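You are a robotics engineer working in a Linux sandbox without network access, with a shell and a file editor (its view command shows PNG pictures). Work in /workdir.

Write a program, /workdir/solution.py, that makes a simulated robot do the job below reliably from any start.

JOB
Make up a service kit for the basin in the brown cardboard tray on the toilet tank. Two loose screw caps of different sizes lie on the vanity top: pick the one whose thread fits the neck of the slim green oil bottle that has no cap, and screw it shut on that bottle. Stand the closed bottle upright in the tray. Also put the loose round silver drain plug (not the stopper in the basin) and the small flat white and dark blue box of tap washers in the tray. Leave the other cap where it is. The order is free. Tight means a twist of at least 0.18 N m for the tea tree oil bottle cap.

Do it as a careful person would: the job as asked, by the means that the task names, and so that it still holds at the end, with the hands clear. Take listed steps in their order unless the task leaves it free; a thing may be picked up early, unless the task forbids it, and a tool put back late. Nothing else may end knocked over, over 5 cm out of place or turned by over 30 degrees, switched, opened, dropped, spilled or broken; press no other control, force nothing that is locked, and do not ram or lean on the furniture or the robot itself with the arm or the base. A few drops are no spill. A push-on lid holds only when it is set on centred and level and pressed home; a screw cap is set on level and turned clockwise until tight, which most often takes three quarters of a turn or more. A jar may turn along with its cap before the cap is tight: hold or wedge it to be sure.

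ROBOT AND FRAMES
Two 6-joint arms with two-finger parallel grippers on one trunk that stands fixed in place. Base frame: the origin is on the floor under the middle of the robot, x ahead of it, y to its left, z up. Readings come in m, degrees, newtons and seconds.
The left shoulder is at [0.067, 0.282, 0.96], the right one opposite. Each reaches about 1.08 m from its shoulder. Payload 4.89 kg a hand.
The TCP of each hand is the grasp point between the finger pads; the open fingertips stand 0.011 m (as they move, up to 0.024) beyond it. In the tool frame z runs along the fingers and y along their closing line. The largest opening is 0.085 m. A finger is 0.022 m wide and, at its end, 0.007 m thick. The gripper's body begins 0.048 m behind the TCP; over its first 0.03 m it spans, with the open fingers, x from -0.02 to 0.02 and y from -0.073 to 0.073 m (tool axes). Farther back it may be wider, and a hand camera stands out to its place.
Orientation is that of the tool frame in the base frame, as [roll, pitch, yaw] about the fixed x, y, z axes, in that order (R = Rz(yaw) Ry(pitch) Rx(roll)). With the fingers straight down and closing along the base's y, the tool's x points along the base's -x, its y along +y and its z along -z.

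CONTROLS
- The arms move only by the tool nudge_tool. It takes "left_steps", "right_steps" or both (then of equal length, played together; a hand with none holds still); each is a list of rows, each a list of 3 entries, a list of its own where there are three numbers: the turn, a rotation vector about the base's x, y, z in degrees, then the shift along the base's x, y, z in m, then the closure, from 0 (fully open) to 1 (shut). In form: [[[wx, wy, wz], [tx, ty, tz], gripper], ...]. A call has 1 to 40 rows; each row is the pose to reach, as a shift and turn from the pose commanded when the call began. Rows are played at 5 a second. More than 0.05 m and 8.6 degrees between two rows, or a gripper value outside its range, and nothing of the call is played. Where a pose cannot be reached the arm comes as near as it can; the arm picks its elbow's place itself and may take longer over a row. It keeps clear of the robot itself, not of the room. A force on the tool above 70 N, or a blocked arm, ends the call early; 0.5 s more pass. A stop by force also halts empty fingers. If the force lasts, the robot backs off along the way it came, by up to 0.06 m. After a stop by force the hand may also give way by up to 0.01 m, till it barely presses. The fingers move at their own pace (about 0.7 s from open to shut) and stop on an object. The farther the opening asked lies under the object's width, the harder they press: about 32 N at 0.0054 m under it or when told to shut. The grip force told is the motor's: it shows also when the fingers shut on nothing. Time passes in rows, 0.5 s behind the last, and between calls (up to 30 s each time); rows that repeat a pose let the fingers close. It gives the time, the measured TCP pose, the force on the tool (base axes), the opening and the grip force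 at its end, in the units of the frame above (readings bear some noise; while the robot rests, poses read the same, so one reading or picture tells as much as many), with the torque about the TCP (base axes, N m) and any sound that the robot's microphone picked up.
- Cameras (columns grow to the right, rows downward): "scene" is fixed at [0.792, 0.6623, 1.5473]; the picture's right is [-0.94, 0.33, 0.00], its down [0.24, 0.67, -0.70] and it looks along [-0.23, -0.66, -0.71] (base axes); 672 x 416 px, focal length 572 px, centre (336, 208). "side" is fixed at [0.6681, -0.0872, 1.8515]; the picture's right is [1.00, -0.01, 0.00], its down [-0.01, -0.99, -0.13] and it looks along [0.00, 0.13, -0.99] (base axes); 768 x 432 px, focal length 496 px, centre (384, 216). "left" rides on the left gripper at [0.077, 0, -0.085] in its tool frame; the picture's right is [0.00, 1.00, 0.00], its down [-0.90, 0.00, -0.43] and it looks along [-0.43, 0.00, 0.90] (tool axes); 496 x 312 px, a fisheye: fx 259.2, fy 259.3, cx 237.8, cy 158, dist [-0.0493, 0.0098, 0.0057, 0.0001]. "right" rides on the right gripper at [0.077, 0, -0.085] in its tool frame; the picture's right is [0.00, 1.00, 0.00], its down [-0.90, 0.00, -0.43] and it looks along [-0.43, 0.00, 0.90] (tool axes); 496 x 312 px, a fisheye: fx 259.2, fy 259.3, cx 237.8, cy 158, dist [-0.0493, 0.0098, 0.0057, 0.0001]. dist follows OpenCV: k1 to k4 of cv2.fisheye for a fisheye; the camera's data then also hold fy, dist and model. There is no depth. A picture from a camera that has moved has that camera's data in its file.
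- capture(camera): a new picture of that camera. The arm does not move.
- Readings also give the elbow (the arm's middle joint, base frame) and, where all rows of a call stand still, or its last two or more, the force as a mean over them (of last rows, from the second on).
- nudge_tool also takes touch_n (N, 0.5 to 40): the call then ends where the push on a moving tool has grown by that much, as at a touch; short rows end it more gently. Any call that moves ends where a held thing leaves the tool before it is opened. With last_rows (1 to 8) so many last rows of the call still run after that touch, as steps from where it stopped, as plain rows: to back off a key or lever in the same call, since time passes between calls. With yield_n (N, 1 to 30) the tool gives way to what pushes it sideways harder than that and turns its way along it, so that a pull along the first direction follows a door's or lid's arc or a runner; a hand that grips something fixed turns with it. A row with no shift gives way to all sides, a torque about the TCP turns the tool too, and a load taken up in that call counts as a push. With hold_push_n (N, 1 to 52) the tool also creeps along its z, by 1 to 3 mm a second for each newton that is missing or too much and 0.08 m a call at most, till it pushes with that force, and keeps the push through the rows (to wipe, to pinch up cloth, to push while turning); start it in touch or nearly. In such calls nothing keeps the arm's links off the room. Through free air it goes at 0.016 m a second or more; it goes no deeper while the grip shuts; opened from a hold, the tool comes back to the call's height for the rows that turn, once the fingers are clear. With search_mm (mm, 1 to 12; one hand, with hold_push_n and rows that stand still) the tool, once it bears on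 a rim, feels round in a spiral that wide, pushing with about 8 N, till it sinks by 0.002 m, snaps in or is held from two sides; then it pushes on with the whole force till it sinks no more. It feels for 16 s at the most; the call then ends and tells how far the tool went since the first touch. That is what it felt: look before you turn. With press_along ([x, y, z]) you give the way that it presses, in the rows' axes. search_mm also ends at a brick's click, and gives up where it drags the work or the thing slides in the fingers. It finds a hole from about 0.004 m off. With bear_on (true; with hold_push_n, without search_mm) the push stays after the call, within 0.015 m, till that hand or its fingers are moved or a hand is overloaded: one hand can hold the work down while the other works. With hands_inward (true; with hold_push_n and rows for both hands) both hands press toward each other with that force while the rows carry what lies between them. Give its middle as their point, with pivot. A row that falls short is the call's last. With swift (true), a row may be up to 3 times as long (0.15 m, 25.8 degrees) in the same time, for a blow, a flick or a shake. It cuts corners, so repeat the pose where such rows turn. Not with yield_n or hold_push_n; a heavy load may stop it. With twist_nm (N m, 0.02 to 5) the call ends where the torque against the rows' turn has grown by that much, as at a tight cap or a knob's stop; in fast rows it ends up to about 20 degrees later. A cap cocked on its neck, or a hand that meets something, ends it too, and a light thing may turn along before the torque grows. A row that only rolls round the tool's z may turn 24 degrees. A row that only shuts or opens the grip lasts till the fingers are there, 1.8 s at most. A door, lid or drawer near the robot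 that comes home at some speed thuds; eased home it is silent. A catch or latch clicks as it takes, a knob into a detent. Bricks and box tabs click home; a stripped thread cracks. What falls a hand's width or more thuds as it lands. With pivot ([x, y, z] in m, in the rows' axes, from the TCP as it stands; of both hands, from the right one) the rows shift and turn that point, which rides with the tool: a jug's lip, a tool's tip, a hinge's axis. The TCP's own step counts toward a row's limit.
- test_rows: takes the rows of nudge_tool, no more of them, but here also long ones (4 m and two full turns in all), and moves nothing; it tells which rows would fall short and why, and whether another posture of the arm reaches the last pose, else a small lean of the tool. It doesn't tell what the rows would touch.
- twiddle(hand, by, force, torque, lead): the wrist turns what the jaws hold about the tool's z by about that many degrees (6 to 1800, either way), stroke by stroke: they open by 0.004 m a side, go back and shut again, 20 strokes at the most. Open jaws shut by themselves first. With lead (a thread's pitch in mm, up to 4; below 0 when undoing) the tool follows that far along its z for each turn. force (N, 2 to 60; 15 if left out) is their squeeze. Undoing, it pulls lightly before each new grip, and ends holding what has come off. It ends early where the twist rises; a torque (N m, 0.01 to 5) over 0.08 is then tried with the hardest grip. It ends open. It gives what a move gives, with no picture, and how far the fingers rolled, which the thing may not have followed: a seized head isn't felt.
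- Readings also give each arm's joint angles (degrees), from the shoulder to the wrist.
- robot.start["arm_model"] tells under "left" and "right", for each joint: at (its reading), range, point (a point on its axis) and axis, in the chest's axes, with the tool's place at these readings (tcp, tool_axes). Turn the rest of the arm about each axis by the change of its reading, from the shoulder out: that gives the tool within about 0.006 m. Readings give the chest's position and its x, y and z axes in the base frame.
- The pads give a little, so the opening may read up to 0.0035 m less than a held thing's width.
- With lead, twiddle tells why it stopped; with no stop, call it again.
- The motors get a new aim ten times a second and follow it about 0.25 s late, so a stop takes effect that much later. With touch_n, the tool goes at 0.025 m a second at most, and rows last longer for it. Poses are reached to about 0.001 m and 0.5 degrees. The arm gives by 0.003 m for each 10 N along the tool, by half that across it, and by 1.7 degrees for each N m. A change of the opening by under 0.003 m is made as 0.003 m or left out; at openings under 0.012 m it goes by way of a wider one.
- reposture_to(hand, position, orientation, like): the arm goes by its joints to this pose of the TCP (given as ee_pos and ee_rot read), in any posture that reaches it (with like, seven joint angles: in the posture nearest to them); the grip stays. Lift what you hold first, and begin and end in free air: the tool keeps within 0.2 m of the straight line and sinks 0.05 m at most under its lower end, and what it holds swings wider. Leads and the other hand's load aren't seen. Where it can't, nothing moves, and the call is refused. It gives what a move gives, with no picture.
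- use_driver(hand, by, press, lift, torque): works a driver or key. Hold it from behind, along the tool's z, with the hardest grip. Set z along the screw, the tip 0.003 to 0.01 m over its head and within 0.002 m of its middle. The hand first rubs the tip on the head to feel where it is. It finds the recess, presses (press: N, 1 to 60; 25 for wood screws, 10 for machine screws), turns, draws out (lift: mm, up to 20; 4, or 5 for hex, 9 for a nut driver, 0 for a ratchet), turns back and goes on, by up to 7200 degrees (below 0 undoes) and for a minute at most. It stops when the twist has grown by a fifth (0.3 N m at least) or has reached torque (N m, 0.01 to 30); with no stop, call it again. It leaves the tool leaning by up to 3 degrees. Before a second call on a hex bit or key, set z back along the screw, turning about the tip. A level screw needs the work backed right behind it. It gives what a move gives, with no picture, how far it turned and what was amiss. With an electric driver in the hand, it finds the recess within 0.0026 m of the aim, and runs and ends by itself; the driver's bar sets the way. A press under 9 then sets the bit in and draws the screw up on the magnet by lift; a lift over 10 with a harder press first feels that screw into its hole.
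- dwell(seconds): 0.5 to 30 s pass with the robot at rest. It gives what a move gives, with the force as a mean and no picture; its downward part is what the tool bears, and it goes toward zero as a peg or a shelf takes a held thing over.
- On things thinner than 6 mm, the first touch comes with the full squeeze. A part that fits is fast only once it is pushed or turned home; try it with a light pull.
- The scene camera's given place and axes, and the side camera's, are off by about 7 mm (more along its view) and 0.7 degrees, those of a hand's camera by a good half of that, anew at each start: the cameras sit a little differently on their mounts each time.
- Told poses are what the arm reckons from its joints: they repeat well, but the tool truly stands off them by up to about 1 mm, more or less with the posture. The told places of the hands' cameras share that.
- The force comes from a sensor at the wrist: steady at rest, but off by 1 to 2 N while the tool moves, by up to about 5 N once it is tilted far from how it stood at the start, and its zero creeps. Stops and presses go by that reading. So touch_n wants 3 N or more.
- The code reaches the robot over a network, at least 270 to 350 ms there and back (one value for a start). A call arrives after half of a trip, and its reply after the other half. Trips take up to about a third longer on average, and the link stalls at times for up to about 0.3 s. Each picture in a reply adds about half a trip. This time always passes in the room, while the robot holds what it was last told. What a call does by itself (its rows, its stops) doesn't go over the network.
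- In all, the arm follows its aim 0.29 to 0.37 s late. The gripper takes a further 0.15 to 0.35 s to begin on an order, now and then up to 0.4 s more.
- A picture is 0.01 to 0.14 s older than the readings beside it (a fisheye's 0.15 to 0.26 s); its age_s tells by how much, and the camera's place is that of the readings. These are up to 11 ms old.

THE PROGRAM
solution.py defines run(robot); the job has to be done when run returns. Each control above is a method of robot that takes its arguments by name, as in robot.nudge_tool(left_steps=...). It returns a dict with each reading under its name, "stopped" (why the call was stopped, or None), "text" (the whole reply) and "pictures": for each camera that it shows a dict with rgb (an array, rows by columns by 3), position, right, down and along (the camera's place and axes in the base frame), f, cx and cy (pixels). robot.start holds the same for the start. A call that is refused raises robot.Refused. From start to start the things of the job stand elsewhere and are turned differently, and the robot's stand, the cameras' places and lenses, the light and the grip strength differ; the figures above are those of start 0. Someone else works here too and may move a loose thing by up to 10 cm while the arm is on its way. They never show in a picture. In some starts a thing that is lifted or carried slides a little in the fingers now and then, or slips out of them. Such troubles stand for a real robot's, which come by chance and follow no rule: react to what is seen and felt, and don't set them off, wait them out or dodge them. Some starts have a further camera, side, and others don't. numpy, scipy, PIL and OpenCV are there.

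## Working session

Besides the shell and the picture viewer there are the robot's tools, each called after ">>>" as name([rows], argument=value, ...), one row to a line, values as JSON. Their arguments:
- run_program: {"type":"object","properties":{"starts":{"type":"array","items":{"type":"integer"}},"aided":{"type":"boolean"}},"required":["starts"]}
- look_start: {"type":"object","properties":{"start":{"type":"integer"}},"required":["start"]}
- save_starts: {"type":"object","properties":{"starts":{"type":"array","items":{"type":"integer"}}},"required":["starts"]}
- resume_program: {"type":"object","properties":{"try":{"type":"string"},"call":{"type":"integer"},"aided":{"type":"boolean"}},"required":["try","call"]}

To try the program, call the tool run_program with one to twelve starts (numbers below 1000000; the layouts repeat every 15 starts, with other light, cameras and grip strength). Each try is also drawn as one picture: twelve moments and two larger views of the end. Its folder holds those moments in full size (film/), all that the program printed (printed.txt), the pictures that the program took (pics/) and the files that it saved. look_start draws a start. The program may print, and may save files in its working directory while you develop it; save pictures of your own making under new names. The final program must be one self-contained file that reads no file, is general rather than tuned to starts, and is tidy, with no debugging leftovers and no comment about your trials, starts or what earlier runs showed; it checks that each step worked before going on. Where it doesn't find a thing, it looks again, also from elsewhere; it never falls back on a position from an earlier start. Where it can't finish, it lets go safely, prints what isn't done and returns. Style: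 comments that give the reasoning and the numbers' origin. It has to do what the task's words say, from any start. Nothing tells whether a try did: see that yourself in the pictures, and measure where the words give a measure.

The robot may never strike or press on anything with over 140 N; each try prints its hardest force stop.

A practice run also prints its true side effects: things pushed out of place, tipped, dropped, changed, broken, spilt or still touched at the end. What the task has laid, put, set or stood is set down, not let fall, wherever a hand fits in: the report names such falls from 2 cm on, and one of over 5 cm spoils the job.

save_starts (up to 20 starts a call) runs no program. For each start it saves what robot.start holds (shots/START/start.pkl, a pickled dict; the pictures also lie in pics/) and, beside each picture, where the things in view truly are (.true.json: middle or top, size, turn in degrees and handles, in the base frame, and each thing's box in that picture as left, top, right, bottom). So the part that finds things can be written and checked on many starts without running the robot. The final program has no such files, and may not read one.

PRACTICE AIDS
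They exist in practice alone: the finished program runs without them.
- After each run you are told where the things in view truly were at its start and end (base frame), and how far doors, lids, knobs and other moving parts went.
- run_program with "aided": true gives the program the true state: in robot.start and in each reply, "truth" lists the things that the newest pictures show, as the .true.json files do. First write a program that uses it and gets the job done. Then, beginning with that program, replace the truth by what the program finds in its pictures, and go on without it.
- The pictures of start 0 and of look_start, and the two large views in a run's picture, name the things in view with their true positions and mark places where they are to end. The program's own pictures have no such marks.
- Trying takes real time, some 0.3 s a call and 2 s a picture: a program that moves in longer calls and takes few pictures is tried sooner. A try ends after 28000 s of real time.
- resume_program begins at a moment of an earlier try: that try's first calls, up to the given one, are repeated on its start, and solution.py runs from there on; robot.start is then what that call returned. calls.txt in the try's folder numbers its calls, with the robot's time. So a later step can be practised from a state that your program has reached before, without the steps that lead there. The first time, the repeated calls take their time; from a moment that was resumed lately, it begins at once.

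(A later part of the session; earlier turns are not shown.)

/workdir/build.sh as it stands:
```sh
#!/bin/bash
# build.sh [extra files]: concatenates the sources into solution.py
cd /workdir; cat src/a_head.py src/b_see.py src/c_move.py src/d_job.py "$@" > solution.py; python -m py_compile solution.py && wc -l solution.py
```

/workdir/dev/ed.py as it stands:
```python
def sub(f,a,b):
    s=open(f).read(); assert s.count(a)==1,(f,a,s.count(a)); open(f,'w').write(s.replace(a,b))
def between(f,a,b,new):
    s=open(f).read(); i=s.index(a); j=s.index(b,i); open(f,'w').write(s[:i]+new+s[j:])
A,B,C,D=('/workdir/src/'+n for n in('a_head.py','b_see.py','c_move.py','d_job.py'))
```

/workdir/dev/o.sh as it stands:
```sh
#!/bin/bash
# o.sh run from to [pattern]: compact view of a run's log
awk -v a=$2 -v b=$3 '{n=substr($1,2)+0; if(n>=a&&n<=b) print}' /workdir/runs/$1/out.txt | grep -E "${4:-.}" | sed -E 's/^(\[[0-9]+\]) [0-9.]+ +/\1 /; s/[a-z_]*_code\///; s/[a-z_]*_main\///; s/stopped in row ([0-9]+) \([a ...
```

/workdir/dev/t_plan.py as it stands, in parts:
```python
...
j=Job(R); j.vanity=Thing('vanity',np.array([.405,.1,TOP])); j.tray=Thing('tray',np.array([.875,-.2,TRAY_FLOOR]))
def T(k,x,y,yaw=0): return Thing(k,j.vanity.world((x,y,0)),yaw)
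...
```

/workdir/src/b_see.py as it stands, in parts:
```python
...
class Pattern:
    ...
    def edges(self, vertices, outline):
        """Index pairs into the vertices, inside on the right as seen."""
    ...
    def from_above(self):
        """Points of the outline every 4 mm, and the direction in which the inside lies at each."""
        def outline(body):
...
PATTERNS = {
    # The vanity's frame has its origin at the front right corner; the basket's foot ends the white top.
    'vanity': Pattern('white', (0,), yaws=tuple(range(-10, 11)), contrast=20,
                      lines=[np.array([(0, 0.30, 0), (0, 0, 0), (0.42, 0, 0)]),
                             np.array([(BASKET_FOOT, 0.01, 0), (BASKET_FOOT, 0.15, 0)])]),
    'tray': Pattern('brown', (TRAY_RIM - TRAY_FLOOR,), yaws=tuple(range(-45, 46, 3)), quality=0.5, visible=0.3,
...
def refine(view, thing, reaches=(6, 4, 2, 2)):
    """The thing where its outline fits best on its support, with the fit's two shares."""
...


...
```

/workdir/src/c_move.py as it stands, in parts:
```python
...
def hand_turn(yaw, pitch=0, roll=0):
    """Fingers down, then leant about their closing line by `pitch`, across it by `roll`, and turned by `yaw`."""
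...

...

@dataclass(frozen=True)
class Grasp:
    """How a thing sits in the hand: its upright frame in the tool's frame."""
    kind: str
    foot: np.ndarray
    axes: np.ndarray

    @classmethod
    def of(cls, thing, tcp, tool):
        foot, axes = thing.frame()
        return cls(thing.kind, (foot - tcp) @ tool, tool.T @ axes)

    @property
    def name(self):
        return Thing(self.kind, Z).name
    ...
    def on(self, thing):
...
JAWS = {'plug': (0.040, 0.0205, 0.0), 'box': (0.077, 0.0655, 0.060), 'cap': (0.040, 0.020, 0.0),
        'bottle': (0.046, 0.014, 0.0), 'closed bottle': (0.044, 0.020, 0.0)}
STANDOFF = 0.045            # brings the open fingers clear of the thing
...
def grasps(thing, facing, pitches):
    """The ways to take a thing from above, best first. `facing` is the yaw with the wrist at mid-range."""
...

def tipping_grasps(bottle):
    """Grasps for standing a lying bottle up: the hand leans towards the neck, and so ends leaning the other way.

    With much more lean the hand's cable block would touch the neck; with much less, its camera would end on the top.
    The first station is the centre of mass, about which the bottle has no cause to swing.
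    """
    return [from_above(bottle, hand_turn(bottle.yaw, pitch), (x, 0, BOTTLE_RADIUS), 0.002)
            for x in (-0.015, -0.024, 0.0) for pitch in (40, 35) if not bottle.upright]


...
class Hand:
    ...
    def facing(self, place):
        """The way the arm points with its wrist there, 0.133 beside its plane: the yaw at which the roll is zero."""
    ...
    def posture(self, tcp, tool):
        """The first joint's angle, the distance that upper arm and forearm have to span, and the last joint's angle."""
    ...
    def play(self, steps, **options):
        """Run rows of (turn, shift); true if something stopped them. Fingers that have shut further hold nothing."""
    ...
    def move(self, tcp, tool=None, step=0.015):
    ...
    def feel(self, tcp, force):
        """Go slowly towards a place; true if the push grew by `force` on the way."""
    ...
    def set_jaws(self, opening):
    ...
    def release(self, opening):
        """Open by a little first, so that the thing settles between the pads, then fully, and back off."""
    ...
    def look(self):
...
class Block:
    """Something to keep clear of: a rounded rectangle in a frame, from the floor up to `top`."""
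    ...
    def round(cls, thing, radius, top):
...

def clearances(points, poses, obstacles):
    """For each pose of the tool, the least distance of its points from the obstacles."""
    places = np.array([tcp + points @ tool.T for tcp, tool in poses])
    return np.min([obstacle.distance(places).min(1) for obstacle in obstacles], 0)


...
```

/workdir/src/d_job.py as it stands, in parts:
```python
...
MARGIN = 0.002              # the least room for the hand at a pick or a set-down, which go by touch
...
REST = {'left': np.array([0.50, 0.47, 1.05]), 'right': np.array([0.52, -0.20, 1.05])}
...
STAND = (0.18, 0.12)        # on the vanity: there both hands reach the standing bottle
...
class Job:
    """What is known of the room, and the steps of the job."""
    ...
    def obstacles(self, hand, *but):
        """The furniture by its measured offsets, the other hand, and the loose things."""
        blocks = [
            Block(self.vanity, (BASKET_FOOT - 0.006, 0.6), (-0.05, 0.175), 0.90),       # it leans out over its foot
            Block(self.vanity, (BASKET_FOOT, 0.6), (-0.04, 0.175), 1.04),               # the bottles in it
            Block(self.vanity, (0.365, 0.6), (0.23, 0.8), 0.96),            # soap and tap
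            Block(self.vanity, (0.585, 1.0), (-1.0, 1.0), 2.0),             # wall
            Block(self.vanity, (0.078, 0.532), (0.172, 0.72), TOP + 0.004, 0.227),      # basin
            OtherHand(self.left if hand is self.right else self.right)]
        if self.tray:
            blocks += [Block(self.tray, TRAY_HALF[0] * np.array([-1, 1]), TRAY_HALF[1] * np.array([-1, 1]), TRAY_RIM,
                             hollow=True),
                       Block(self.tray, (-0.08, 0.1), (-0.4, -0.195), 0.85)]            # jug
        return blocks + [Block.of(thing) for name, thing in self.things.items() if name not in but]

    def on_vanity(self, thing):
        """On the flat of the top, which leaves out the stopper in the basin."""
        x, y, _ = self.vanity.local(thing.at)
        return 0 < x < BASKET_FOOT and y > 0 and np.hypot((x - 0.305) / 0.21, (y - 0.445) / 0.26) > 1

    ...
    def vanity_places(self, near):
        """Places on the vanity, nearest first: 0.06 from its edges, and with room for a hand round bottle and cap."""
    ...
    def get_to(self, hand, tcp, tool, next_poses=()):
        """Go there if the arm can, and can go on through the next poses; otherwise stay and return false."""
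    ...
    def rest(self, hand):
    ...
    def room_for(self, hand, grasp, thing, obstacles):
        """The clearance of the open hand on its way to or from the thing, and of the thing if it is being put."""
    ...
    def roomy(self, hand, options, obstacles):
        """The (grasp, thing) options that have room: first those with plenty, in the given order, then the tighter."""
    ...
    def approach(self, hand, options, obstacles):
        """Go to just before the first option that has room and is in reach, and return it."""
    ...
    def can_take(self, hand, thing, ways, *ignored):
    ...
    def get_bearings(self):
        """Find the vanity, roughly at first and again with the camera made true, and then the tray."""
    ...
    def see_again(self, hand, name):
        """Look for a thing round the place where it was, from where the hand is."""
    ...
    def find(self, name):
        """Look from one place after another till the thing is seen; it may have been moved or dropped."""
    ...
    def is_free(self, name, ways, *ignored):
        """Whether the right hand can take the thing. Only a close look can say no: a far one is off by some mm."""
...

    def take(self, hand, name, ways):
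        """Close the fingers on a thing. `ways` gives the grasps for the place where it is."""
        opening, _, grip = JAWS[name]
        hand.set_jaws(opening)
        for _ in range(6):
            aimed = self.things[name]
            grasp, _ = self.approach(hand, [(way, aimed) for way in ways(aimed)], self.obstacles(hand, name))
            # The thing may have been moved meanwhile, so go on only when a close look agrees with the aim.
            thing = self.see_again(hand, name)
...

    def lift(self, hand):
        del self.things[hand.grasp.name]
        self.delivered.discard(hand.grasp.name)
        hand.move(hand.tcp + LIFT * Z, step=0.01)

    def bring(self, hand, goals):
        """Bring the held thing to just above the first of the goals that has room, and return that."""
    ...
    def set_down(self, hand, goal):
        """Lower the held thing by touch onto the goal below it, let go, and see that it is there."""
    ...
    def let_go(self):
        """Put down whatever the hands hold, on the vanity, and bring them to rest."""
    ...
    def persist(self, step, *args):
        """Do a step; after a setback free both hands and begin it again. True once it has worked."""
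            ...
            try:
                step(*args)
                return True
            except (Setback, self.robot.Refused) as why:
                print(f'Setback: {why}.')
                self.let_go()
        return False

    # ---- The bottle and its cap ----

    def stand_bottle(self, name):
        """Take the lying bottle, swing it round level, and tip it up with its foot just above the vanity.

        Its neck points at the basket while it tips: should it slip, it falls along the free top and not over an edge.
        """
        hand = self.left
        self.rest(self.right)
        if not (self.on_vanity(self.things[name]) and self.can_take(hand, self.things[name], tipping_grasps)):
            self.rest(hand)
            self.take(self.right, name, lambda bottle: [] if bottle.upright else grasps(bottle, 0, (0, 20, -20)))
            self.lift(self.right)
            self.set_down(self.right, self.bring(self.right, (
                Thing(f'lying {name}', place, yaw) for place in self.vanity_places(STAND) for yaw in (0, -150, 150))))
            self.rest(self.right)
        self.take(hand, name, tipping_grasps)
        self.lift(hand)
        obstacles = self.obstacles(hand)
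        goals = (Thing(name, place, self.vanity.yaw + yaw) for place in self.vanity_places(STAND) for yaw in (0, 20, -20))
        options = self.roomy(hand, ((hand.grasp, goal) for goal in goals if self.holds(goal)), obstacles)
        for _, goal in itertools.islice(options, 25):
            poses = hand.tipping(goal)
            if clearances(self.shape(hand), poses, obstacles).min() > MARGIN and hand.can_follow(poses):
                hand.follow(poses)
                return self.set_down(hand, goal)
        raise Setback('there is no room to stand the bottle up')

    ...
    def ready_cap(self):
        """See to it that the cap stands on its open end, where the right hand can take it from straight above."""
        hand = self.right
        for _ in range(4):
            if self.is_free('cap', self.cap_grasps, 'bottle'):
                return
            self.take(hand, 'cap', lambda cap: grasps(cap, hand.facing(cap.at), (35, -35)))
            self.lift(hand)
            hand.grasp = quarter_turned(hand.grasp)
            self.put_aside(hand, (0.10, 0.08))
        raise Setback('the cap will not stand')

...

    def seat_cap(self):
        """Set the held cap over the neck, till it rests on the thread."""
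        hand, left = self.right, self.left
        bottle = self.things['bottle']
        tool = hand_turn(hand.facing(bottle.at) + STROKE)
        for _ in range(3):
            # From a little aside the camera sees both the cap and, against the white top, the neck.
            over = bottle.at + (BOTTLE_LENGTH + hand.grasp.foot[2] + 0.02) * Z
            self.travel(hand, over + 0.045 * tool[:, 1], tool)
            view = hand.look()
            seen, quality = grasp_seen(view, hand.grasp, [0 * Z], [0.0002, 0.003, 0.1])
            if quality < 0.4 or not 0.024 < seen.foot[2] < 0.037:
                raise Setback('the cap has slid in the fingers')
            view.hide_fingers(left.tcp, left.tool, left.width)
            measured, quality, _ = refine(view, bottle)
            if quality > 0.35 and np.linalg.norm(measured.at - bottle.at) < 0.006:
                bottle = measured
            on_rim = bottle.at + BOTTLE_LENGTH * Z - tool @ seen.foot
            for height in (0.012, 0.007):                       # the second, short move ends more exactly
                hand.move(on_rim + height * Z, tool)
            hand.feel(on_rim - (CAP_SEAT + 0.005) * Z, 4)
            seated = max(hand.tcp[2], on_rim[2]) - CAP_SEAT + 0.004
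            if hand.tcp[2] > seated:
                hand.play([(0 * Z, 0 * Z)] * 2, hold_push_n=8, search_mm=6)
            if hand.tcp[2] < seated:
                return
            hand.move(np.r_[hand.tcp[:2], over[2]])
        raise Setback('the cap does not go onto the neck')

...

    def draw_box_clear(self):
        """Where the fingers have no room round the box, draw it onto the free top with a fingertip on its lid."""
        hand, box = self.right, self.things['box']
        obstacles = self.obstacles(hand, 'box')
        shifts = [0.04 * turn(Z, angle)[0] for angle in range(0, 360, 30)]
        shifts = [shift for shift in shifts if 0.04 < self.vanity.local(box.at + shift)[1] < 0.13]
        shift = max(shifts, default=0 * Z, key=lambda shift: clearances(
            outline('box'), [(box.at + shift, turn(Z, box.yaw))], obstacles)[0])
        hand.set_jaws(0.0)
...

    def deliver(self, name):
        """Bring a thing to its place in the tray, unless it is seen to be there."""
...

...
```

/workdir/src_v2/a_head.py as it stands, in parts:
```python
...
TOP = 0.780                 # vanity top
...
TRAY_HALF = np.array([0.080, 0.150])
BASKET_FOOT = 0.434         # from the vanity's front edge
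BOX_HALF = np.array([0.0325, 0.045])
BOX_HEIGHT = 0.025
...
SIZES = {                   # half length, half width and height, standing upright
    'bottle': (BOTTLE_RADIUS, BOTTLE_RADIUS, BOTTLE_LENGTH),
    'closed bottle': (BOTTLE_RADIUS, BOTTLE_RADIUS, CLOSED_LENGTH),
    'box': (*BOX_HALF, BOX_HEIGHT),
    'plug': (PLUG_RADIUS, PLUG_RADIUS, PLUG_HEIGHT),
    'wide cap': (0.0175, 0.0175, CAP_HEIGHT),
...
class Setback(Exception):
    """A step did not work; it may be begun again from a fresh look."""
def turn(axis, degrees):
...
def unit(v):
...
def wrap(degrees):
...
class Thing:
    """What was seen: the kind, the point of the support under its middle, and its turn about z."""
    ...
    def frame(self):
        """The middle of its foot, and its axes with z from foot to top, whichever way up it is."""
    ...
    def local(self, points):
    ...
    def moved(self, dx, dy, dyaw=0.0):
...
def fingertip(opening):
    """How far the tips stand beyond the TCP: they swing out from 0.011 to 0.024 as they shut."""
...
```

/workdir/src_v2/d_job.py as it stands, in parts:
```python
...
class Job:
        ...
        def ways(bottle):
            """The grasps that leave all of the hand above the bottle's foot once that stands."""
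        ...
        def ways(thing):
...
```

```bash
cd /workdir && cp -r src src_v3 && cd dev && python - <<'E'
from ed import *
sub(A,"BASKET_FOOT = 0.434 ","BASIN_RIM = 0.013           # above the top\nBASKET_FOOT = 0.434 ")
sub(C,'''def clearances(points, poses, obstacles):''','''@dataclass(frozen=True)
class Basin:
    """The basin's raised oval rim, with its middle and half axes as measured from the vanity's corner."""
    vanity: Thing

    def beside(self, points):
        way = self.vanity.local(points)[..., :2] - (0.305, 0.445)
        return np.linalg.norm(way, axis=-1) * (1 - 1 / np.linalg.norm(way / (0.222, 0.270), axis=-1))

    def distance(self, points):
        return np.maximum(self.beside(points), points[..., 2] - TOP - BASIN_RIM)


def clearances(points, poses, obstacles):''')
sub(C,'''def tipping_grasps(bottle):''','''def level_grasps(bottle):
    """Grasps for carrying a lying bottle as it is."""
    return [] if bottle.upright else grasps(bottle, 0, (0, 20, -20))


def straddles(thing):
    """Ways to set the open fingers to both sides of a round thing's upper part, just higher than the basin's rim."""
    lying = thing.kind.startswith('lying')
    middle = (-0.015 if thing.name.endswith('bottle') else 0, 0, SIZES[thing.name][0])      # the centre of mass
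    return [from_above(thing, hand_turn(thing.yaw + yaw, pitch, roll), middle, BASIN_RIM + 0.003)
            for roll in (0, 20, -20) for pitch in (0, 25, -25) for yaw in range(0, 360, 180 if lying else 45)]


def tipping_grasps(bottle):''')
sub(D,"            Block(self.vanity, (0.078, 0.532), (0.172, 0.72), TOP + 0.004, 0.227),      # basin\n","            Basin(self.vanity),\n")
sub(D,"np.hypot((x - 0.305) / 0.21, (y - 0.445) / 0.26) > 1","Basin(self.vanity).beside(thing.at) > -0.01")
between(D,"    def take(self, hand, name, ways):","    def lift(self, hand):",'''    def aim(self, hand, name, ways):
        """Bring the open hand just before a thing. `ways` gives the grasps for the place where it is."""
        hand.set_jaws(JAWS[name][0])
        for _ in range(6):
            aimed = self.things[name]
            grasp, _ = self.approach(hand, [(way, aimed) for way in ways(aimed)], self.obstacles(hand, name))
            # The thing may have been moved meanwhile, so go on only when a close look agrees with the aim.
            thing = self.see_again(hand, name)
            if len(PATTERNS[thing.kind].yaws) == 1:
                thing = replace(thing, yaw=aimed.yaw)
            if (thing.kind == aimed.kind and np.linalg.norm(thing.at - aimed.at) < 0.005
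                    and abs(wrap(thing.yaw - aimed.yaw)) < 4
                    and self.room_for(hand, grasp, thing, self.obstacles(hand, name)) > self.margin / 2):
                tcp, tool = grasp.on(thing)
                hand.move(tcp - 0.8 * STANDOFF * tool[:, 2], tool)
                return grasp, thing
        raise Setback(f'the {name} does not keep still')

    def take(self, hand, name, ways):
        """Close the fingers on a thing."""
        opening, _, grip = JAWS[name]
        grasp, thing = self.aim(hand, name, ways)
        tcp, _ = grasp.on(thing)
        try:
            if hand.feel(tcp, 5) and np.linalg.norm(hand.tcp - tcp) > 0.003:
                self.margin = min(self.margin + 0.004, 0.010)
                raise Setback(f'the fingers met something at the {name}')
            still, quality, _ = refine(hand.look(), thing)
            if quality < 0.3 or np.linalg.norm(still.at - thing.at) > 0.004:
                raise Setback(f'the {name} has moved')
            hand.set_jaws(grip)
            if abs(hand.width - grasp.width) > 0.003:
                raise Setback(f'the grip on the {name} has the wrong width')
        except Setback:
            hand.release(opening)
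            raise
        hand.grasp, self.margin = grasp, MARGIN

''')
between(D,"    def draw_box_clear(self):","    def deliver(self, name):","")
sub(D,"    # ---- The bottle and its cap ----\n",'''    # ---- Making room ----

    def way_out(self, thing, directions):
        """The short shift in one of the directions that gives the thing most room, and keeps it from the edges."""
        (foot, axes), obstacles = thing.frame(), self.obstacles(self.right, thing.name)
        shifts = [length * direction for length in (0.04, 0.025) for direction in directions]
        return max((shift for shift in shifts if self.vanity.local(thing.at + shift)[:2].min() > 0.04), default=0 * Z,
                   key=lambda shift: clearances(outline(thing.name), [(foot + shift, axes)], obstacles)[0])

    def roll_clear(self, name):
        """Shift a round thing that has fetched up against something; between the fingers it cannot roll away."""
        hand, self.margin = self.right, MARGIN
        grasp, thing = self.aim(hand, name, straddles)
        tcp, tool = grasp.on(thing)
        across = unit(tool[:, 1] * (X + Y))
        shift = self.way_out(thing, (across, -across))
        hand.feel(tcp, 5)
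        hand.feel(hand.tcp + shift + 0.2 * shift, 5)            # the fingers' play comes on top
        hand.release(hand.opening)
        self.see_again(hand, name)

    def draw_box_clear(self):
        """Where the fingers have no room round the box, draw it onto the free top with a fingertip on its lid."""
        hand, box = self.right, self.things['box']
        shift = self.way_out(box, [turn(Z, angle)[0] for angle in range(0, 360, 30)])
        hand.set_jaws(0.0)
        for yaw, pitch in itertools.product((0, 45, -45, 90), (-25, -35)):
            tool = hand_turn(yaw, pitch)
            tcp = box.at + BOX_HEIGHT * Z - fingertip(0.0) * tool[:, 2]
            if self.get_to(hand, tcp + 0.025 * Z, tool, [(tcp, tool)]):
                if hand.feel(tcp - 0.005 * Z, 4):
                    hand.play([(0 * Z, share * shift) for share in np.linspace(0, 1, 11)], hold_push_n=6,
                              press_along=[0, 0, -1])
                hand.move(hand.tcp + STANDOFF * Z)
                self.find('box')
                return

    def ready_bottle(self, name):
        """See to it that the lying bottle is where the left hand can take it for standing it up."""
        hand = self.right
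        for _ in range(4):
            self.rest(hand)
            if self.on_vanity(self.things[name]) and self.can_take(self.left, self.things[name], tipping_grasps):
                return
            if not self.is_free(name, level_grasps):
                self.roll_clear(name)
                continue
            self.take(hand, name, level_grasps)
            self.lift(hand)
            self.set_down(hand, self.bring(hand, (
                Thing(f'lying {name}', place, yaw) for place in self.vanity_places(STAND) for yaw in (0, -150, 150))))
        raise Setback(f'the {name} lies out of reach')

    # ---- The bottle and its cap ----
''')
between(D,'''        self.rest(self.right)
        if not (self.on_vanity(self.things[name]) and self.can_take(hand, self.things[name], tipping_grasps)):''',"        self.take(hand, name, tipping_grasps)","        self.ready_bottle(name)\n")
sub(D,"hand.feel(hand.tcp + shift + 0.2 * shift, 5)            # the fingers' play comes on top","hand.feel(hand.tcp + 1.2 * shift, 5)            # a fifth more for the play between the fingers")
sub(D,'''            self.take(hand, 'cap', lambda cap: grasps(cap, hand.facing(cap.at), (35, -35)))
''','''            if not self.can_take(hand, self.things['cap'], self.leaning_grasps):
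                self.roll_clear('cap')
                continue
            self.take(hand, 'cap', self.leaning_grasps)
''')
sub(D,'''    def seat_cap(self):''','''    def leaning_grasps(self, cap):
        return grasps(cap, self.right.facing(cap.at), (35, -35))

    def seat_cap(self):''')
E
cat > t_cover.py <<'E'
exec(open('/workdir/dev/t_plan.py').read().split("if __name__")[0])
import sys
rng=np.random.default_rng(int(sys.argv[1]))
kind=sys.argv[2]
name=Thing(kind,Z).name
for h,side in((j.left,'left'),(j.right,'right')):
    h.readings[side+'_ee_pos']=REST[side]; h.readings[side+'_ee_rot']=[180,0,180]
del j.things['box'],j.things['plug']
if name=='cap': del j.things['bottle']
from collections import Counter
c=Counter()
for n in range(int(sys.argv[3])):
    j.vanity=Thing('vanity',np.array([rng.choice([.405,.355]),rng.choice([.05,.1,.15]),TOP]))
    j.things={'wide cap':T('wide cap',.055,.14)}
    if name!='cap': j.things['cap']=T('cap',.075,.05)
    # roll from the middle until something is met
    t=T(kind,rng.uniform(.12,.3),rng.uniform(.06,.14),rng.uniform(-180,180))
    ob=j.obstacles(j.right,name); d=turn(Z,t.yaw)@Y*rng.choice([-1,1])
    cl=lambda t: clearances(outline(name),[t.frame()],ob)[0]
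    if cl(t)<0: continue
    for k in range(300):
        t2=t.moved(*(0.001*d[:2]))
        if cl(t2)<0 or j.vanity.local(t2.at)[:2].min()<0.01: break
        t=t2
    if j.vanity.local(t.at)[:2].min()<0.012: continue
    res=''
    for it in range(3):
        j.things[name]=t
        if name!='cap' and j.can_take(j.left,t,tipping_grasps): res+='L'; break
        if j.can_take(j.right,t,level_grasps if name!='cap' else j.leaning_grasps): res+='R'; break
        o=next(j.roomy(j.right,[(g,t) for g in straddles(t)],j.obstacles(j.right,name)),None)
        if not o: res+='X'; break
        tool=o[0].on(t)[1]; a=unit(tool[:,1]*(X+Y)); s=j.way_out(t,(a,-a)); res+='s'
        if not s.any(): res+='0'; break
        t=t.moved(*s[:2])
    c[res]+=1
    if res[-1] not in 'LR': print(res,j.vanity.at[:2],j.vanity.local(t.at)[:2],round(t.yaw))
print(c)
E
python t_cover.py 0 'lying bottle' 250; python t_cover.py 0 'lying cap' 200;  python t_cover.py 0 'cap' 100
```

```text
X [0.405 0.15 ] [0.4099 0.0708] -93
s0 [0.355 0.15 ] [0.3975 0.019 ] 77
X [0.405 0.05 ] [0.4089 0.0785] -94
X [0.355 0.05 ] [0.4061 0.0687] -96
X [0.355 0.05 ] [0.4013 0.1107] 100
X [0.405 0.05 ] [0.4008 0.1115] 101
s0 [0.405 0.05 ] [0.3861 0.0198] -113
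X [0.405 0.05 ] [0.4019 0.0645] -100
X [0.405 0.15 ] [0.4109 0.0884] 92
X [0.355 0.1  ] [0.4052 0.0799] 83
X [0.405 0.15 ] [0.4075 0.0728] 85
X [0.405 0.1  ] [0.4062 0.098 ] -84
Counter({'L': 107, 'R': 24, 'sL': 17, 'X': 10, 'sR': 7, 's0': 2})
X [0.355 0.1  ] [0.4151 0.0345] -108
X [0.355 0.15 ] [0.4136 0.1646] 131
X [0.405 0.15 ] [0.4148 0.149 ] 109
X [0.405 0.15 ] [0.4169 0.0705] -93
X [0.405 0.15 ] [0.4161 0.1327] -76
X [0.355 0.15 ] [0.4153 0.1417] -76
X [0.405 0.1  ] [0.4151 0.1683] -69
X [0.405 0.1  ] [0.4495 0.2159] -56
X [0.405 0.05 ] [0.4146 0.0189] -116
X [0.355 0.15 ] [0.4152 0.1767] 108
X [0.405 0.15 ] [0.4151 0.0287] 73
X [0.355 0.1  ] [0.4621 0.2162] 117
X [0.355 0.05 ] [0.4146 0.0183] -111
X [0.355 0.15 ] [0.416  0.0147] 77
X [0.405 0.05 ] [0.4169 0.078 ] -94
X [0.355 0.05 ] [0.417  0.0675] -96
X [0.355 0.1  ] [0.4487 0.2158] -53
X [0.355 0.15 ] [0.4143 0.0637] -116
sss [0.405 0.1  ] [0.2617 0.1219] -64
sss [0.355 0.15 ] [0.2255 0.0687] 140
X [0.355 0.05 ] [0.416  0.1132] 100
X [0.405 0.1  ] [0.4147 0.0256] 70
X [0.355 0.1  ] [0.4141 0.0165] -121
s0 [0.355 0.1  ] [0.0178 0.3515] 27
X [0.405 0.05 ] [0.4166 0.1173] 94
X [0.405 0.05 ] [0.4155 0.1143] 101
X [0.355 0.15 ] [0.4153 0.1721] -70
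X [0.405 0.05 ] [0.4165 0.1615] -83
X [0.405 0.05 ] [0.4157 0.0621] -100
X [0.405 0.05 ] [0.4149 0.0457] -113
X [0.405 0.15 ] [0.4169 0.0887] 92
X [0.355 0.15 ] [0.4147 0.0257] -108
X [0.355 0.1  ] [0.4161 0.0786] 83
X [0.405 0.15 ] [0.4165 0.072 ] 85
X [0.355 0.1  ] [0.4175 0.1299] 93
X [0.355 0.15 ] [0.4144 0.1469] 111
X [0.405 0.1  ] [0.417  0.1148] -92
X [0.355 0.1  ] [0.4169 0.1331] 97
Counter({'sR': 49, 'X': 35, 'ssR': 8, 'R': 2, 'sss': 2, 's0': 1})
sX [0.355 0.1  ] [0.4257 0.0574] -108
sss [0.355 0.15 ] [0.42   0.1935] 131
X [0.405 0.15 ] [0.4177 0.15  ] 109
sss [0.405 0.15 ] [0.4166 0.0454] -93
X [0.405 0.15 ] [0.418  0.1332] -76
X [0.355 0.15 ] [0.4182 0.1424] -76
X [0.405 0.1  ] [0.4562 0.2204] -56
X [0.355 0.15 ] [0.419  0.1779] 108
sX [0.405 0.15 ] [0.4252 0.0518] 73
X [0.355 0.1  ] [0.4692 0.2199] 117
sX [0.355 0.05 ] [0.4265 0.0404] -111
sX [0.355 0.15 ] [0.4271 0.0531] 77
sss [0.405 0.05 ] [0.4161 0.053 ] -94
sss [0.355 0.05 ] [0.4153 0.0425] -96
X [0.355 0.1  ] [0.4543 0.22  ] -53
sX [0.405 0.1  ] [0.4259 0.0482] 70
Counter({'R': 25, 'X': 7, 'sR': 6, 'sX': 5, 'sss': 4})
```

```bash
cd /workdir && cat dev/hist.py; grep -l "slipped" runs/*/printed.txt | while read f; do echo $f; grep -h "slipped" $f; done; for r in 023_start4 024_start111; do W=150 dev/o.sh $r 0 400 "left the tool|spot lying bottle: l|PRINT Set"; done
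```

```text
import pickle,sys,numpy as np
from scipy.spatial.transform import Rotation as Rot
H=pickle.load(open(sys.argv[1]+'/hist.pkl','rb'))
lo,hi=(int(sys.argv[2]),int(sys.argv[3])) if len(sys.argv)>2 else (0,9999)
last={}; rd=None
for i,(n,T,r) in enumerate(H):
    if 'left_ee_pos' in r: rd=r
    out=[]
    for k,t in T.items():
        if 'centre' not in t: continue
        c=np.array(t['centre']); s=None
        for h in('left','right'):
            p=np.array(rd[h+'_ee_pos']); R=Rot.from_euler('xyz',rd[h+'_ee_rot'],degrees=True).as_matrix()
            l=R.T@(c-p)
            if abs(l[1])<0.006 and abs(l[0])<0.04 and abs(l[2])<0.12 and rd[h+'_grip_force']>5: s=(h[0],l)
        s=s or ('w',c)
        if k not in last or last[k][0]!=s[0] or np.abs(last[k][1]-s[1]).max()>0.0017:
            if k in last: out.append(f"{k}:{s[0]}{np.round(s[1]*1000).astype(int).tolist()} y{t['yaw']:.0f} t{t.get('tilt')}")
            last[k]=s
    st=r.get('stopped')
    if st and 'as much as was asked' in st: st='touch'
    if (out or st) and lo<=i<=hi: print(i,n[:5],rd['time_s'],'R',rd['right_ee_pos'],rd['right_gripper_width'],'L',rd['left_gripper_width'],*out,(st or '')[:150])
runs/017_start13/printed.txt
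[65] Setback: the bottle slipped out.
runs/017_start4/printed.txt
[72] Setback: the bottle slipped out.
runs/020_start4/printed.txt
[84] Setback: the bottle slipped out.
runs/021_start12/printed.txt
[156] Setback: the cap slipped out.
runs/022_start13/printed.txt
[52] Setback: the box slipped out.
runs/023_start4/printed.txt
[70] Setback: the bottle slipped out.
[90] Setback: the bottle slipped out.
runs/024_start101/printed.txt
[72] Setback: the bottle slipped out.
runs/024_start111/printed.txt
[71] Setback: the bottle slipped out.
[19] spot lying bottle: lying bottle [0.5087,0.1313,0.78] 180 q[0.84,1.0] err[0.7,1.3]
[62] spot lying bottle: lying bottle [0.5683,0.1401,0.78] -174 q[0.78,1.0] err[3.3,1.1]
[65] spot lying bottle: lying bottle [0.5671,0.1398,0.78] -175 q[0.81,0.98] err[2.1,0.8]
[70] l hold_bottle/stand_bottle/lift n4  p[0.5706,0.1404,0.8374] r[-180.0,-40.0,5.1] w0.0 F[0.8,-0.1,1.1] Tz0.0 j-158.0 STOP4 the held thing left the 
[70] PRINT Setback: the bottle slipped out.
[76] spot lying bottle: lying bottle [0.5679,0.1416,0.78] -176 q[0.82,1.0] err[1.9,1.6]
[83] spot lying bottle: lying bottle [0.5675,0.1405,0.78] -176 q[0.79,1.0] err[1.5,0.5]
[90] l hold_bottle/stand_bottle n30  p[0.5744,0.1543,0.8369] r[-180.0,-40.3,67.0] w0.0 F[0.1,0.8,0.1] Tz-0.04 j-81.6 STOP10 the held thing left the to
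[90] PRINT Setback: the bottle slipped out.
[95] spot lying bottle: lying bottle [0.5276,0.214,0.78] -139 q[0.88,1.0] err[2.6,3.0]
[101] spot lying bottle: lying bottle [0.5269,0.2121,0.78] -139 q[0.83,0.97] err[1.9,1.1]
[19] spot lying bottle: lying bottle [0.507,0.1811,0.78] -180 q[0.86,1.0] err[-1.0,1.1]
[39] spot lying bottle: lying bottle [0.5329,0.181,0.78] 0 q[0.58,0.62] err[24.9,1.0]
[62] spot lying bottle: lying bottle [0.5084,0.18,0.78] -180 q[0.86,1.0] err[0.4,0.0]
[66] spot lying bottle: lying bottle [0.5078,0.1797,0.78] -180 q[0.73,1.0] err[-0.2,-0.3]
[71] l hold_bottle/stand_bottle/lift n4  p[0.5124,0.1795,0.8385] r[-180.0,-34.9,0.5] w0.0 F[-0.2,0.5,-1.9] Tz-0.08 j-164.8 STOP4 the held thing left t
[71] PRINT Setback: the bottle slipped out.
[77] spot lying bottle: lying bottle [0.5017,0.2112,0.78] -176 q[0.84,1.0] err[0.7,2.2]
[84] spot lying bottle: lying bottle [0.5015,0.2091,0.78] -176 q[0.78,1.0] err[0.5,0.1]
```

```bash
cd /workdir/dev && cat > t_tmp.py <<'E'
exec(open('/workdir/dev/t_plan.py').read().split("if __name__")[0])
for h,side in((j.left,'left'),(j.right,'right')):
    h.readings[side+'_ee_pos']=REST[side]; h.readings[side+'_ee_rot']=[180,0,180]
for v,x,y,yaw in [((.405,.1),.2617,.1219,-64),((.355,.15),.2255,.0687,140),((.405,.1),.2,.1,-64),((.405,.15),.1,.1,-64)]:
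    j.vanity=Thing('vanity',np.array([*v,TOP])); j.things={'wide cap':T('wide cap',.055,.14)}
    t=T('lying cap',x,y,yaw); ob=j.obstacles(j.right,'cap')
    for g in j.leaning_grasps(t):
        p,R_=g.on(t); print(np.round(j.right.posture(p,R_),2), round(j.room_for(j.right,g,t,ob),4))
    print()
E
python t_tmp.py
```

```text
[27.83  0.73 87.77] 0.03
[47.15  0.84 64.71] -1.0
[ 27.83   0.73 -92.23] 0.03
[  47.15    0.84 -115.29] -1.0

[ 52.1    0.73 -92.57] 0.03
[ 31.22   0.73 -67.45] 0.0012
[52.1   0.73 87.43] 0.03
[ 31.22   0.73 112.55] 0.0012

[28.53  0.67 86.91] 0.03
[49.12  0.79 62.47] 0.0043
[ 28.53   0.67 -93.09] 0.03
[  49.12    0.79 -117.53] 0.0043

[35.86  0.63 78.02] 0.0288
[56.26  0.79 54.54] -0.0035
[  35.86    0.63 -101.98] 0.0288
[  56.26    0.79 -125.46] -0.0035
```

```bash
cd /workdir && cat > dev/exp5.py <<'E'

def experiment(robot):
    job = Job(robot)
    job.get_bearings()
    job.delivered = {'plug', 'box'}
    job.find('plug')
    print(job.persist(job.close_bottle))
    print(job.persist(job.deliver, 'closed bottle'))
    job.let_go()
E
./build.sh dev/tail.py dev/exp5.py; sed -n 70,76p runs/024_start101/calls.txt | cut -c1-150
```

```text
1568 solution.py
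70 135.3 s nudge_tool
71 135.8 s test_rows
72 141.2 s nudge_tool
73 141.7 s test_rows
74 145.9 s nudge_tool
75 146.3 s test_rows
76 150.1 s nudge_tool
```

>>> resume_program(try="024_start101", call=74, aided=true)

```text
start 101: the program ran to its end; ended at 1173 s after 550 calls; force stops 0; side effects: none; picture: runs/026_start101/film.png
truly, at the start (base frame, m): tea tree oil bottle middle [0.508, 0.13, 0.794], turned -90.0 degrees; plug middle [0.633, 0.111, 0.793], turned 78.0 degrees; bulb tray top [0.875, -0.25, 0.723], turned -90.0 degrees; tap washer box middle [0.765, 0.13, 0.792], turned -90.0 degrees; mouthwash bottle cap middle [0.46, 0.19, 0.79], turned -90.0 degrees; tea tree oil bottle cap middle [0.48, 0.1, 0.79], turned -90.0 degrees; nail remover bottle cap middle [0.856, 0.131, 0.906], turned -90.0 degrees; face wash tube middle [0.863, 0.192, 0.869], turned -98.0 degrees; serum bottle cap middle [0.887, 0.128, 0.947], turned -90.0 degrees; soap dispenser pump middle [0.919, 0.308, 0.925], slid to -0.0 (shut 0.0, open 0.014); body mist can button middle [0.926, 0.205, 1.011], slid to -0.0 (shut 0.0, open 0.003); body mist can cap middle [0.926, 0.205, 1.011], turned -110.0 degrees; nail remover bottle middle [0.856, 0.131, 0.847], turned -90.0 degrees; body mist can button middle [0.928, 0.162, 1.009], slid to -0.0 (shut 0.0, open 0.003); body mist can cap middle [0.928, 0.162, 1.006], turned -110.0 degrees; body mist can middle [0.926, 0.205, 0.893], turned -110.0 degrees
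truly, at the end (base frame, m): tea tree oil bottle middle [0.632, 0.226, 0.794], turned 52.0 degrees; plug middle [0.877, -0.339, 0.737], turned 42.0 degrees; bulb tray top [0.875, -0.25, 0.723], turned -90.0 degrees; tap washer box middle [0.876, -0.172, 0.736], turned -90.0 degrees; mouthwash bottle cap middle [0.46, 0.19, 0.79], turned -90.0 degrees; tea tree oil bottle cap middle [0.48, 0.1, 0.79], turned -90.0 degrees; basin stopper middle [0.675, 0.49, 0.66], slid to 0.0 (shut 0.0, open 0.01); argan oil bottle cap middle [0.866, 0.042, 0.941], turned -90.0 degrees; basin cold tap middle [0.882, 0.422, 0.847], turned to 0.0 degrees (shut 0.0, open 80.0); toiletry caddy middle [0.615, 0.834, 0.852], turned -93.0 degrees; basin hot tap middle [0.882, 0.558, 0.847], turned to 0.0 degrees (shut 0.0, open 80.0); right tip-out tray middle [0.457, 0.289, 0.649], turned to -0.0 degrees (shut 0.0, open 42.0); pop-up drain rod middle [0.908, 0.49, 0.864], slid to -0.0 (shut 0.0, open 0.03)
truly, parts that move: soap dispenser pump slides from 0 (shut) to 14 (open) mm: -0 at the start, -0 to -0 on the way, -0 at the end; body mist can button slides from 0 (shut) to 3 (open) mm: -0 at the start, -0 to -0 on the way, -0 at the end; basin stopper slides from 0 (shut) to 10 (open) mm: 0 at the start, 0 to 0 on the way, 0 at the end; basin cold tap turns from 0 (shut) to 80 (open) degrees: 0 at the start, 0 to 0 on the way, 0 at the end; basin hot tap turns from 0 (shut) to 80 (open) degrees: 0 at the start, 0 to 0 on the way, 0 at the end; right tip-out tray turns from 0 (shut) to 42 (open) degrees: -0 at the start, -0 to -0 on the way, -0 at the end; pop-up drain rod slides from 0 (shut) to 30 (open) mm: -0 at the start, -0 to -0 on the way, -0 at the end; flush lever turns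 from 0 (shut) to 35 (open) degrees: -0 at the start, -0 to -0 on the way, -0 at the end
[75] Setback: the bottle lies out of reach.
[127] Setback: the bottle lies out of reach.
[179] Setback: the bottle lies out of reach.
[231] Setback: the bottle lies out of reach.
[283] Setback: the bottle lies out of reach.
[335] Setback: the bottle lies out of reach.
[387] Setback: the bottle lies out of reach.
[389] False
[410] Setback: the closed bottle is not to be seen.
[433] Setback: the closed bottle is not to be seen.
[456] Setback: the closed bottle is not to be seen.
[479] Setback: the closed bottle is not to be seen.
[502] Setback: the closed bottle is not to be seen.
[525] Setback: the closed bottle is not to be seen.
[548] Setback: the closed bottle is not to be seen.
[550] False
```

```bash
cd /workdir && W=200 dev/o.sh 026_start101 1 50 | head -60
```

```text
[1] l experiment n1  p[0.5005,0.4697,1.0497] r[179.7,0.0,-179.9] w0.0849 F[-0.3,-0.1,-0.7] Tz-0.01 j-23.8 
[2] r experiment/find_vanity n12  p[0.4701,0.1501,1.0498] r[-179.8,0.1,-179.8] w0.0853 F[-0.4,0.0,0.9] Tz0.0 j43.2 
[3] pic#0 right experiment/find_vanity
[3] spot vanity: vanity [0.406,0.0518,0.78] 0 q[0.93,1.0]
[5] r experiment/calibrate/get_to n8  p[0.4853,0.2218,0.9602] r[179.8,-0.2,-125.3] w0.0397 F[-0.5,0.6,0.1] Tz0.02 j-8.3 
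[6] pic#1 right experiment/calibrate
[6] mount [1.8,-2.5,-6.5] q0.88
[7] r experiment/find_vanity n8  p[0.4702,0.1499,1.0505] r[180.0,0.1,-180.0] w0.0853 F[-0.3,0.6,0.7] Tz-0.01 j43.3 
[8] pic#2 right experiment/find_vanity
[8] spot vanity: vanity [0.4045,0.0473,0.78] 0 q[0.91,1.0]
[10] r experiment/travel/get_to n20  p[0.7454,-0.2514,0.9798] r[180.0,0.0,-179.9] w0.0853 F[-0.7,0.2,0.6] Tz0.0 j2.8 
[11] pic#3 right experiment
[11] spot tray: tray [0.8775,-0.2509,0.723] 0 q[0.93,0.79] err[2.5,-0.9]
[13] l experiment/calibrate/get_to n11  p[0.484,0.2178,0.9604] r[-179.9,0.4,-125.1] w0.04 F[0.0,0.4,-0.2] Tz0.0 j64.0 
[14] pic#4 left experiment/calibrate
[14] mount [0.2,0.2,-6.2] q0.92
[16] l experiment/find/rest/get_to n11  p[0.5001,0.4701,1.0496] r[-179.8,-0.3,180.0] w0.0853 F[-0.1,0.1,-0.2] Tz-0.02 j-24.1 
[18] r experiment/find/get_to n1  p[0.7619,-0.2516,0.9729] r[-179.9,0.0,-179.9] w0.0853 F[-1.1,0.6,0.4] Tz0.01 j2.7 
[19] pic#5 right experiment/find
[19] spot lying bottle: None
[19] spot box: box [0.8772,-0.1742,0.723] 0 q[0.69,1.0] err[1.2,-2.2]
[19] spot plug: plug [0.8785,-0.3413,0.723] 1 q[0.63,1.0] err[1.5,-2.3]
[19] spot wide cap: None
[19] spot cap: None
[21] r /ready_cap/is_free/find/get_to n18  p[0.5242,0.1081,1.0196] r[180.0,-0.1,-170.1] w0.0853 F[-0.6,-0.2,0.4] Tz-0.01 j27.7 
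[22] pic#6 right eriment/ready_cap/is_free/find
[22] spot lying bottle: lying bottle [0.6333,0.2261,0.78] -38 q[0.89,1.0] err[1.3,0.1]
[22] spot wide cap: wide cap [0.4609,0.189,0.78] 0 q[0.88,1.0] err[0.9,-1.0]
[22] spot cap: cap [0.4812,0.0987,0.78] -0 q[1.0,1.0] err[1.2,-1.3]
[24] r ottle/ready_bottle/rest/get_to n13  p[0.52,-0.2012,1.0505] r[179.6,-0.2,-179.9] w0.0853 F[-0.9,0.3,0.4] Tz0.0 j9.9 
[26] r ottle/is_free/<genexpr>/get_to n20  p[0.6332,0.2262,0.8695] r[-179.8,0.1,-179.9] w0.0853 F[-0.9,0.8,0.5] Tz0.01 j39.5 
[27] pic#7 right ready_bottle/is_free/see_again
[27] spot lying bottle: lying bottle [0.6328,0.2255,0.78] -38 q[0.83,1.0] err[0.8,-0.5]
[28] r bottle/roll_clear/aim/set_jaws n1  p[0.6332,0.226,0.8696] r[-179.9,0.2,-179.9] w0.0459 F[-0.8,0.4,0.8] Tz0.0 j39.5 
[30] r roll_clear/aim/approach/get_to n9  p[0.6047,0.2133,0.8698] r[160.0,-0.1,142.2] w0.0459 F[-0.4,-0.3,-0.4] Tz0.0 j77.3 
[31] pic#8 right ottle/roll_clear/aim/see_again
[31] spot lying bottle: lying bottle [0.6334,0.2244,0.78] -38 q[0.83,1.0] err[1.4,-1.6]
[32] r le/ready_bottle/roll_clear/aim n1  p[0.6071,0.2148,0.8603] r[160.2,0.0,142.1] w0.0459 F[-0.9,0.2,0.7] Tz-0.03 j77.4 
[33] r e/ready_bottle/roll_clear/feel n8 ['touch_n'] p[0.6138,0.2238,0.8272] r[160.2,0.0,142.1] w0.0459 F[-0.7,0.3,0.3] Tz-0.01 j77.6 
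[34] r e/ready_bottle/roll_clear/feel n10 ['touch_n'] p[0.5839,0.1861,0.8268] r[160.2,0.0,142.1] w0.0459 F[-0.5,-0.1,0.2] Tz-0.01 j76.7 
[35] r eady_bottle/roll_clear/release n4  p[0.5748,0.1741,0.8692] r[160.2,0.0,142.1] w0.0459 F[-0.6,-0.2,-0.1] Tz-0.02 j76.5 
[36] pic#9 right dy_bottle/roll_clear/see_again
[36] spot lying bottle: lying bottle [0.6343,0.2249,0.78] -38 q[0.96,0.71] err[2.3,-1.1]
[38] r ottle/ready_bottle/rest/get_to n17  p[0.5199,-0.2003,1.05] r[179.6,0.0,-179.8] w0.0459 F[-0.1,0.6,0.0] Tz0.0 j9.9 
[40] r ottle/is_free/<genexpr>/get_to n20  p[0.634,0.2244,0.8694] r[180.0,-0.2,-179.8] w0.0459 F[-0.5,0.1,1.2] Tz0.0 j39.2 
[41] pic#10 right ready_bottle/is_free/see_again
[41] spot lying bottle: lying bottle [0.6325,0.2255,0.78] -38 q[0.93,0.77] err[0.5,-0.5]
[43] r roll_clear/aim/approach/get_to n9  p[0.604,0.2132,0.8701] r[160.0,0.1,141.8] w0.0459 F[-1.0,0.2,0.9] Tz-0.03 j77.8 
[44] pic#11 right ottle/roll_clear/aim/see_again
[44] spot lying bottle: lying bottle [0.6333,0.2243,0.78] -38 q[0.8,1.0] err[1.3,-1.7]
[45] r le/ready_bottle/roll_clear/aim n1  p[0.6069,0.2144,0.8604] r[160.3,0.1,142.5] w0.0459 F[-0.2,0.3,0.2] Tz0.0 j77.0 
[46] r e/ready_bottle/roll_clear/feel n8 ['touch_n'] p[0.6138,0.2237,0.8266] r[160.3,0.1,142.5] w0.0459 F[-0.6,-0.3,0.7] Tz0.0 j77.2 
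[47] r e/ready_bottle/roll_clear/feel n10 ['touch_n'] p[0.5849,0.1859,0.8269] r[160.2,0.1,142.5] w0.0459 F[0.0,-0.4,0.1] Tz0.02 j76.3 
[48] r eady_bottle/roll_clear/release n4  p[0.5751,0.1741,0.8688] r[160.2,0.1,142.5] w0.0459 F[-0.5,0.4,-0.3] Tz-0.05 j76.1 
[49] pic#12 right dy_bottle/roll_clear/see_again
[49] spot lying bottle: lying bottle [0.6343,0.2248,0.78] -38 q[0.96,0.71] err[2.3,-1.2]
```

```bash
cd /workdir/dev && python - <<'E'
from ed import *
sub(C,'''hand_turn(thing.yaw + yaw, pitch, roll), middle, BASIN_RIM + 0.003)
            for roll in (0, 20, -20) for pitch in (0, 25, -25) for yaw''','''hand_turn(thing.yaw + yaw, pitch), middle, BASIN_RIM + 0.003)
            for pitch in (0, 25, -25) for yaw''')
sub(D,"across = unit(tool[:, 1] * (X + Y))\n        shift = self.way_out(thing, (across, -across))","shift = self.way_out(thing, (tool[:, 1], -tool[:, 1]))")
E
cd .. && sed -i 's/    print(job.persist(job.close_bottle))/    if not job.persist(job.close_bottle): return/' dev/exp5.py && ./build.sh dev/tail.py dev/exp5.py
```

```text
1567 solution.py
```

>>> resume_program(try="024_start101", call=74, aided=true)

```text
start 101: the program ran to its end; ended at 468 s after 174 calls; force stops 0; side effects: none; picture: runs/027_start101/film.png
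truly, at the start (base frame, m): tea tree oil bottle middle [0.508, 0.13, 0.794], turned -90.0 degrees; plug middle [0.633, 0.111, 0.793], turned 78.0 degrees; bulb tray top [0.875, -0.25, 0.723], turned -90.0 degrees; tap washer box middle [0.765, 0.13, 0.792], turned -90.0 degrees; mouthwash bottle cap middle [0.46, 0.19, 0.79], turned -90.0 degrees; tea tree oil bottle cap middle [0.48, 0.1, 0.79], turned -90.0 degrees; nail remover bottle cap middle [0.856, 0.131, 0.906], turned -90.0 degrees; face wash tube middle [0.863, 0.192, 0.869], turned -98.0 degrees; serum bottle cap middle [0.887, 0.128, 0.947], turned -90.0 degrees; soap dispenser pump middle [0.919, 0.308, 0.925], slid to -0.0 (shut 0.0, open 0.014); body mist can button middle [0.926, 0.205, 1.011], slid to -0.0 (shut 0.0, open 0.003); body mist can cap middle [0.926, 0.205, 1.011], turned -110.0 degrees; nail remover bottle middle [0.856, 0.131, 0.847], turned -90.0 degrees; body mist can button middle [0.928, 0.162, 1.009], slid to -0.0 (shut 0.0, open 0.003); body mist can cap middle [0.928, 0.162, 1.006], turned -110.0 degrees; body mist can middle [0.926, 0.205, 0.893], turned -110.0 degrees
truly, at the end (base frame, m): tea tree oil bottle middle [0.858, -0.258, 0.796], turned 56.0 degrees; plug middle [0.877, -0.339, 0.737], turned 42.0 degrees; bulb tray top [0.875, -0.25, 0.723], turned -90.0 degrees; tap washer box middle [0.876, -0.172, 0.736], turned -90.0 degrees; mouthwash bottle cap middle [0.46, 0.19, 0.79], turned -90.0 degrees; tea tree oil bottle cap middle [0.858, -0.258, 0.864], turned -118.0 degrees; basin stopper middle [0.675, 0.49, 0.66], slid to 0.0 (shut 0.0, open 0.01); argan oil bottle cap middle [0.866, 0.042, 0.941], turned -90.0 degrees; basin cold tap middle [0.882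, 0.422, 0.847], turned to 0.0 degrees (shut 0.0, open 80.0); toiletry caddy middle [0.615, 0.834, 0.852], turned -93.0 degrees; basin hot tap middle [0.882, 0.558, 0.847], turned to 0.0 degrees (shut 0.0, open 80.0); right tip-out tray middle [0.457, 0.289, 0.649], turned to -0.0 degrees (shut 0.0, open 42.0); pop-up drain rod middle [0.908, 0.49, 0.864], slid to -0.0 (shut 0.0, open 0.03)
truly, parts that move: soap dispenser pump slides from 0 (shut) to 14 (open) mm: -0 at the start, -0 to -0 on the way, -0 at the end; body mist can button slides from 0 (shut) to 3 (open) mm: -0 at the start, -0 to -0 on the way, -0 at the end; basin stopper slides from 0 (shut) to 10 (open) mm: 0 at the start, 0 to 0 on the way, 0 at the end; basin cold tap turns from 0 (shut) to 80 (open) degrees: 0 at the start, 0 to 0 on the way, 0 at the end; right tip-out tray turns from 0 (shut) to 42 (open) degrees: -0 at the start, -0 to -0 on the way, -0 at the end; basin hot tap turns from 0 (shut) to 80 (open) degrees: 0 at the start, 0 to 0 on the way, 0 at the end; pop-up drain rod slides from 0 (shut) to 30 (open) mm: -0 at the start, -0 to -0 on the way, -0 at the end; flush lever turns from 0 (shut) to 35 (open) degrees: -0 at the start, -0 to -0 on the way, -0 at the end
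[49] Setback: the bottle slipped out.
[93] Setback: the cap has slid in the fingers.
[170] True
```

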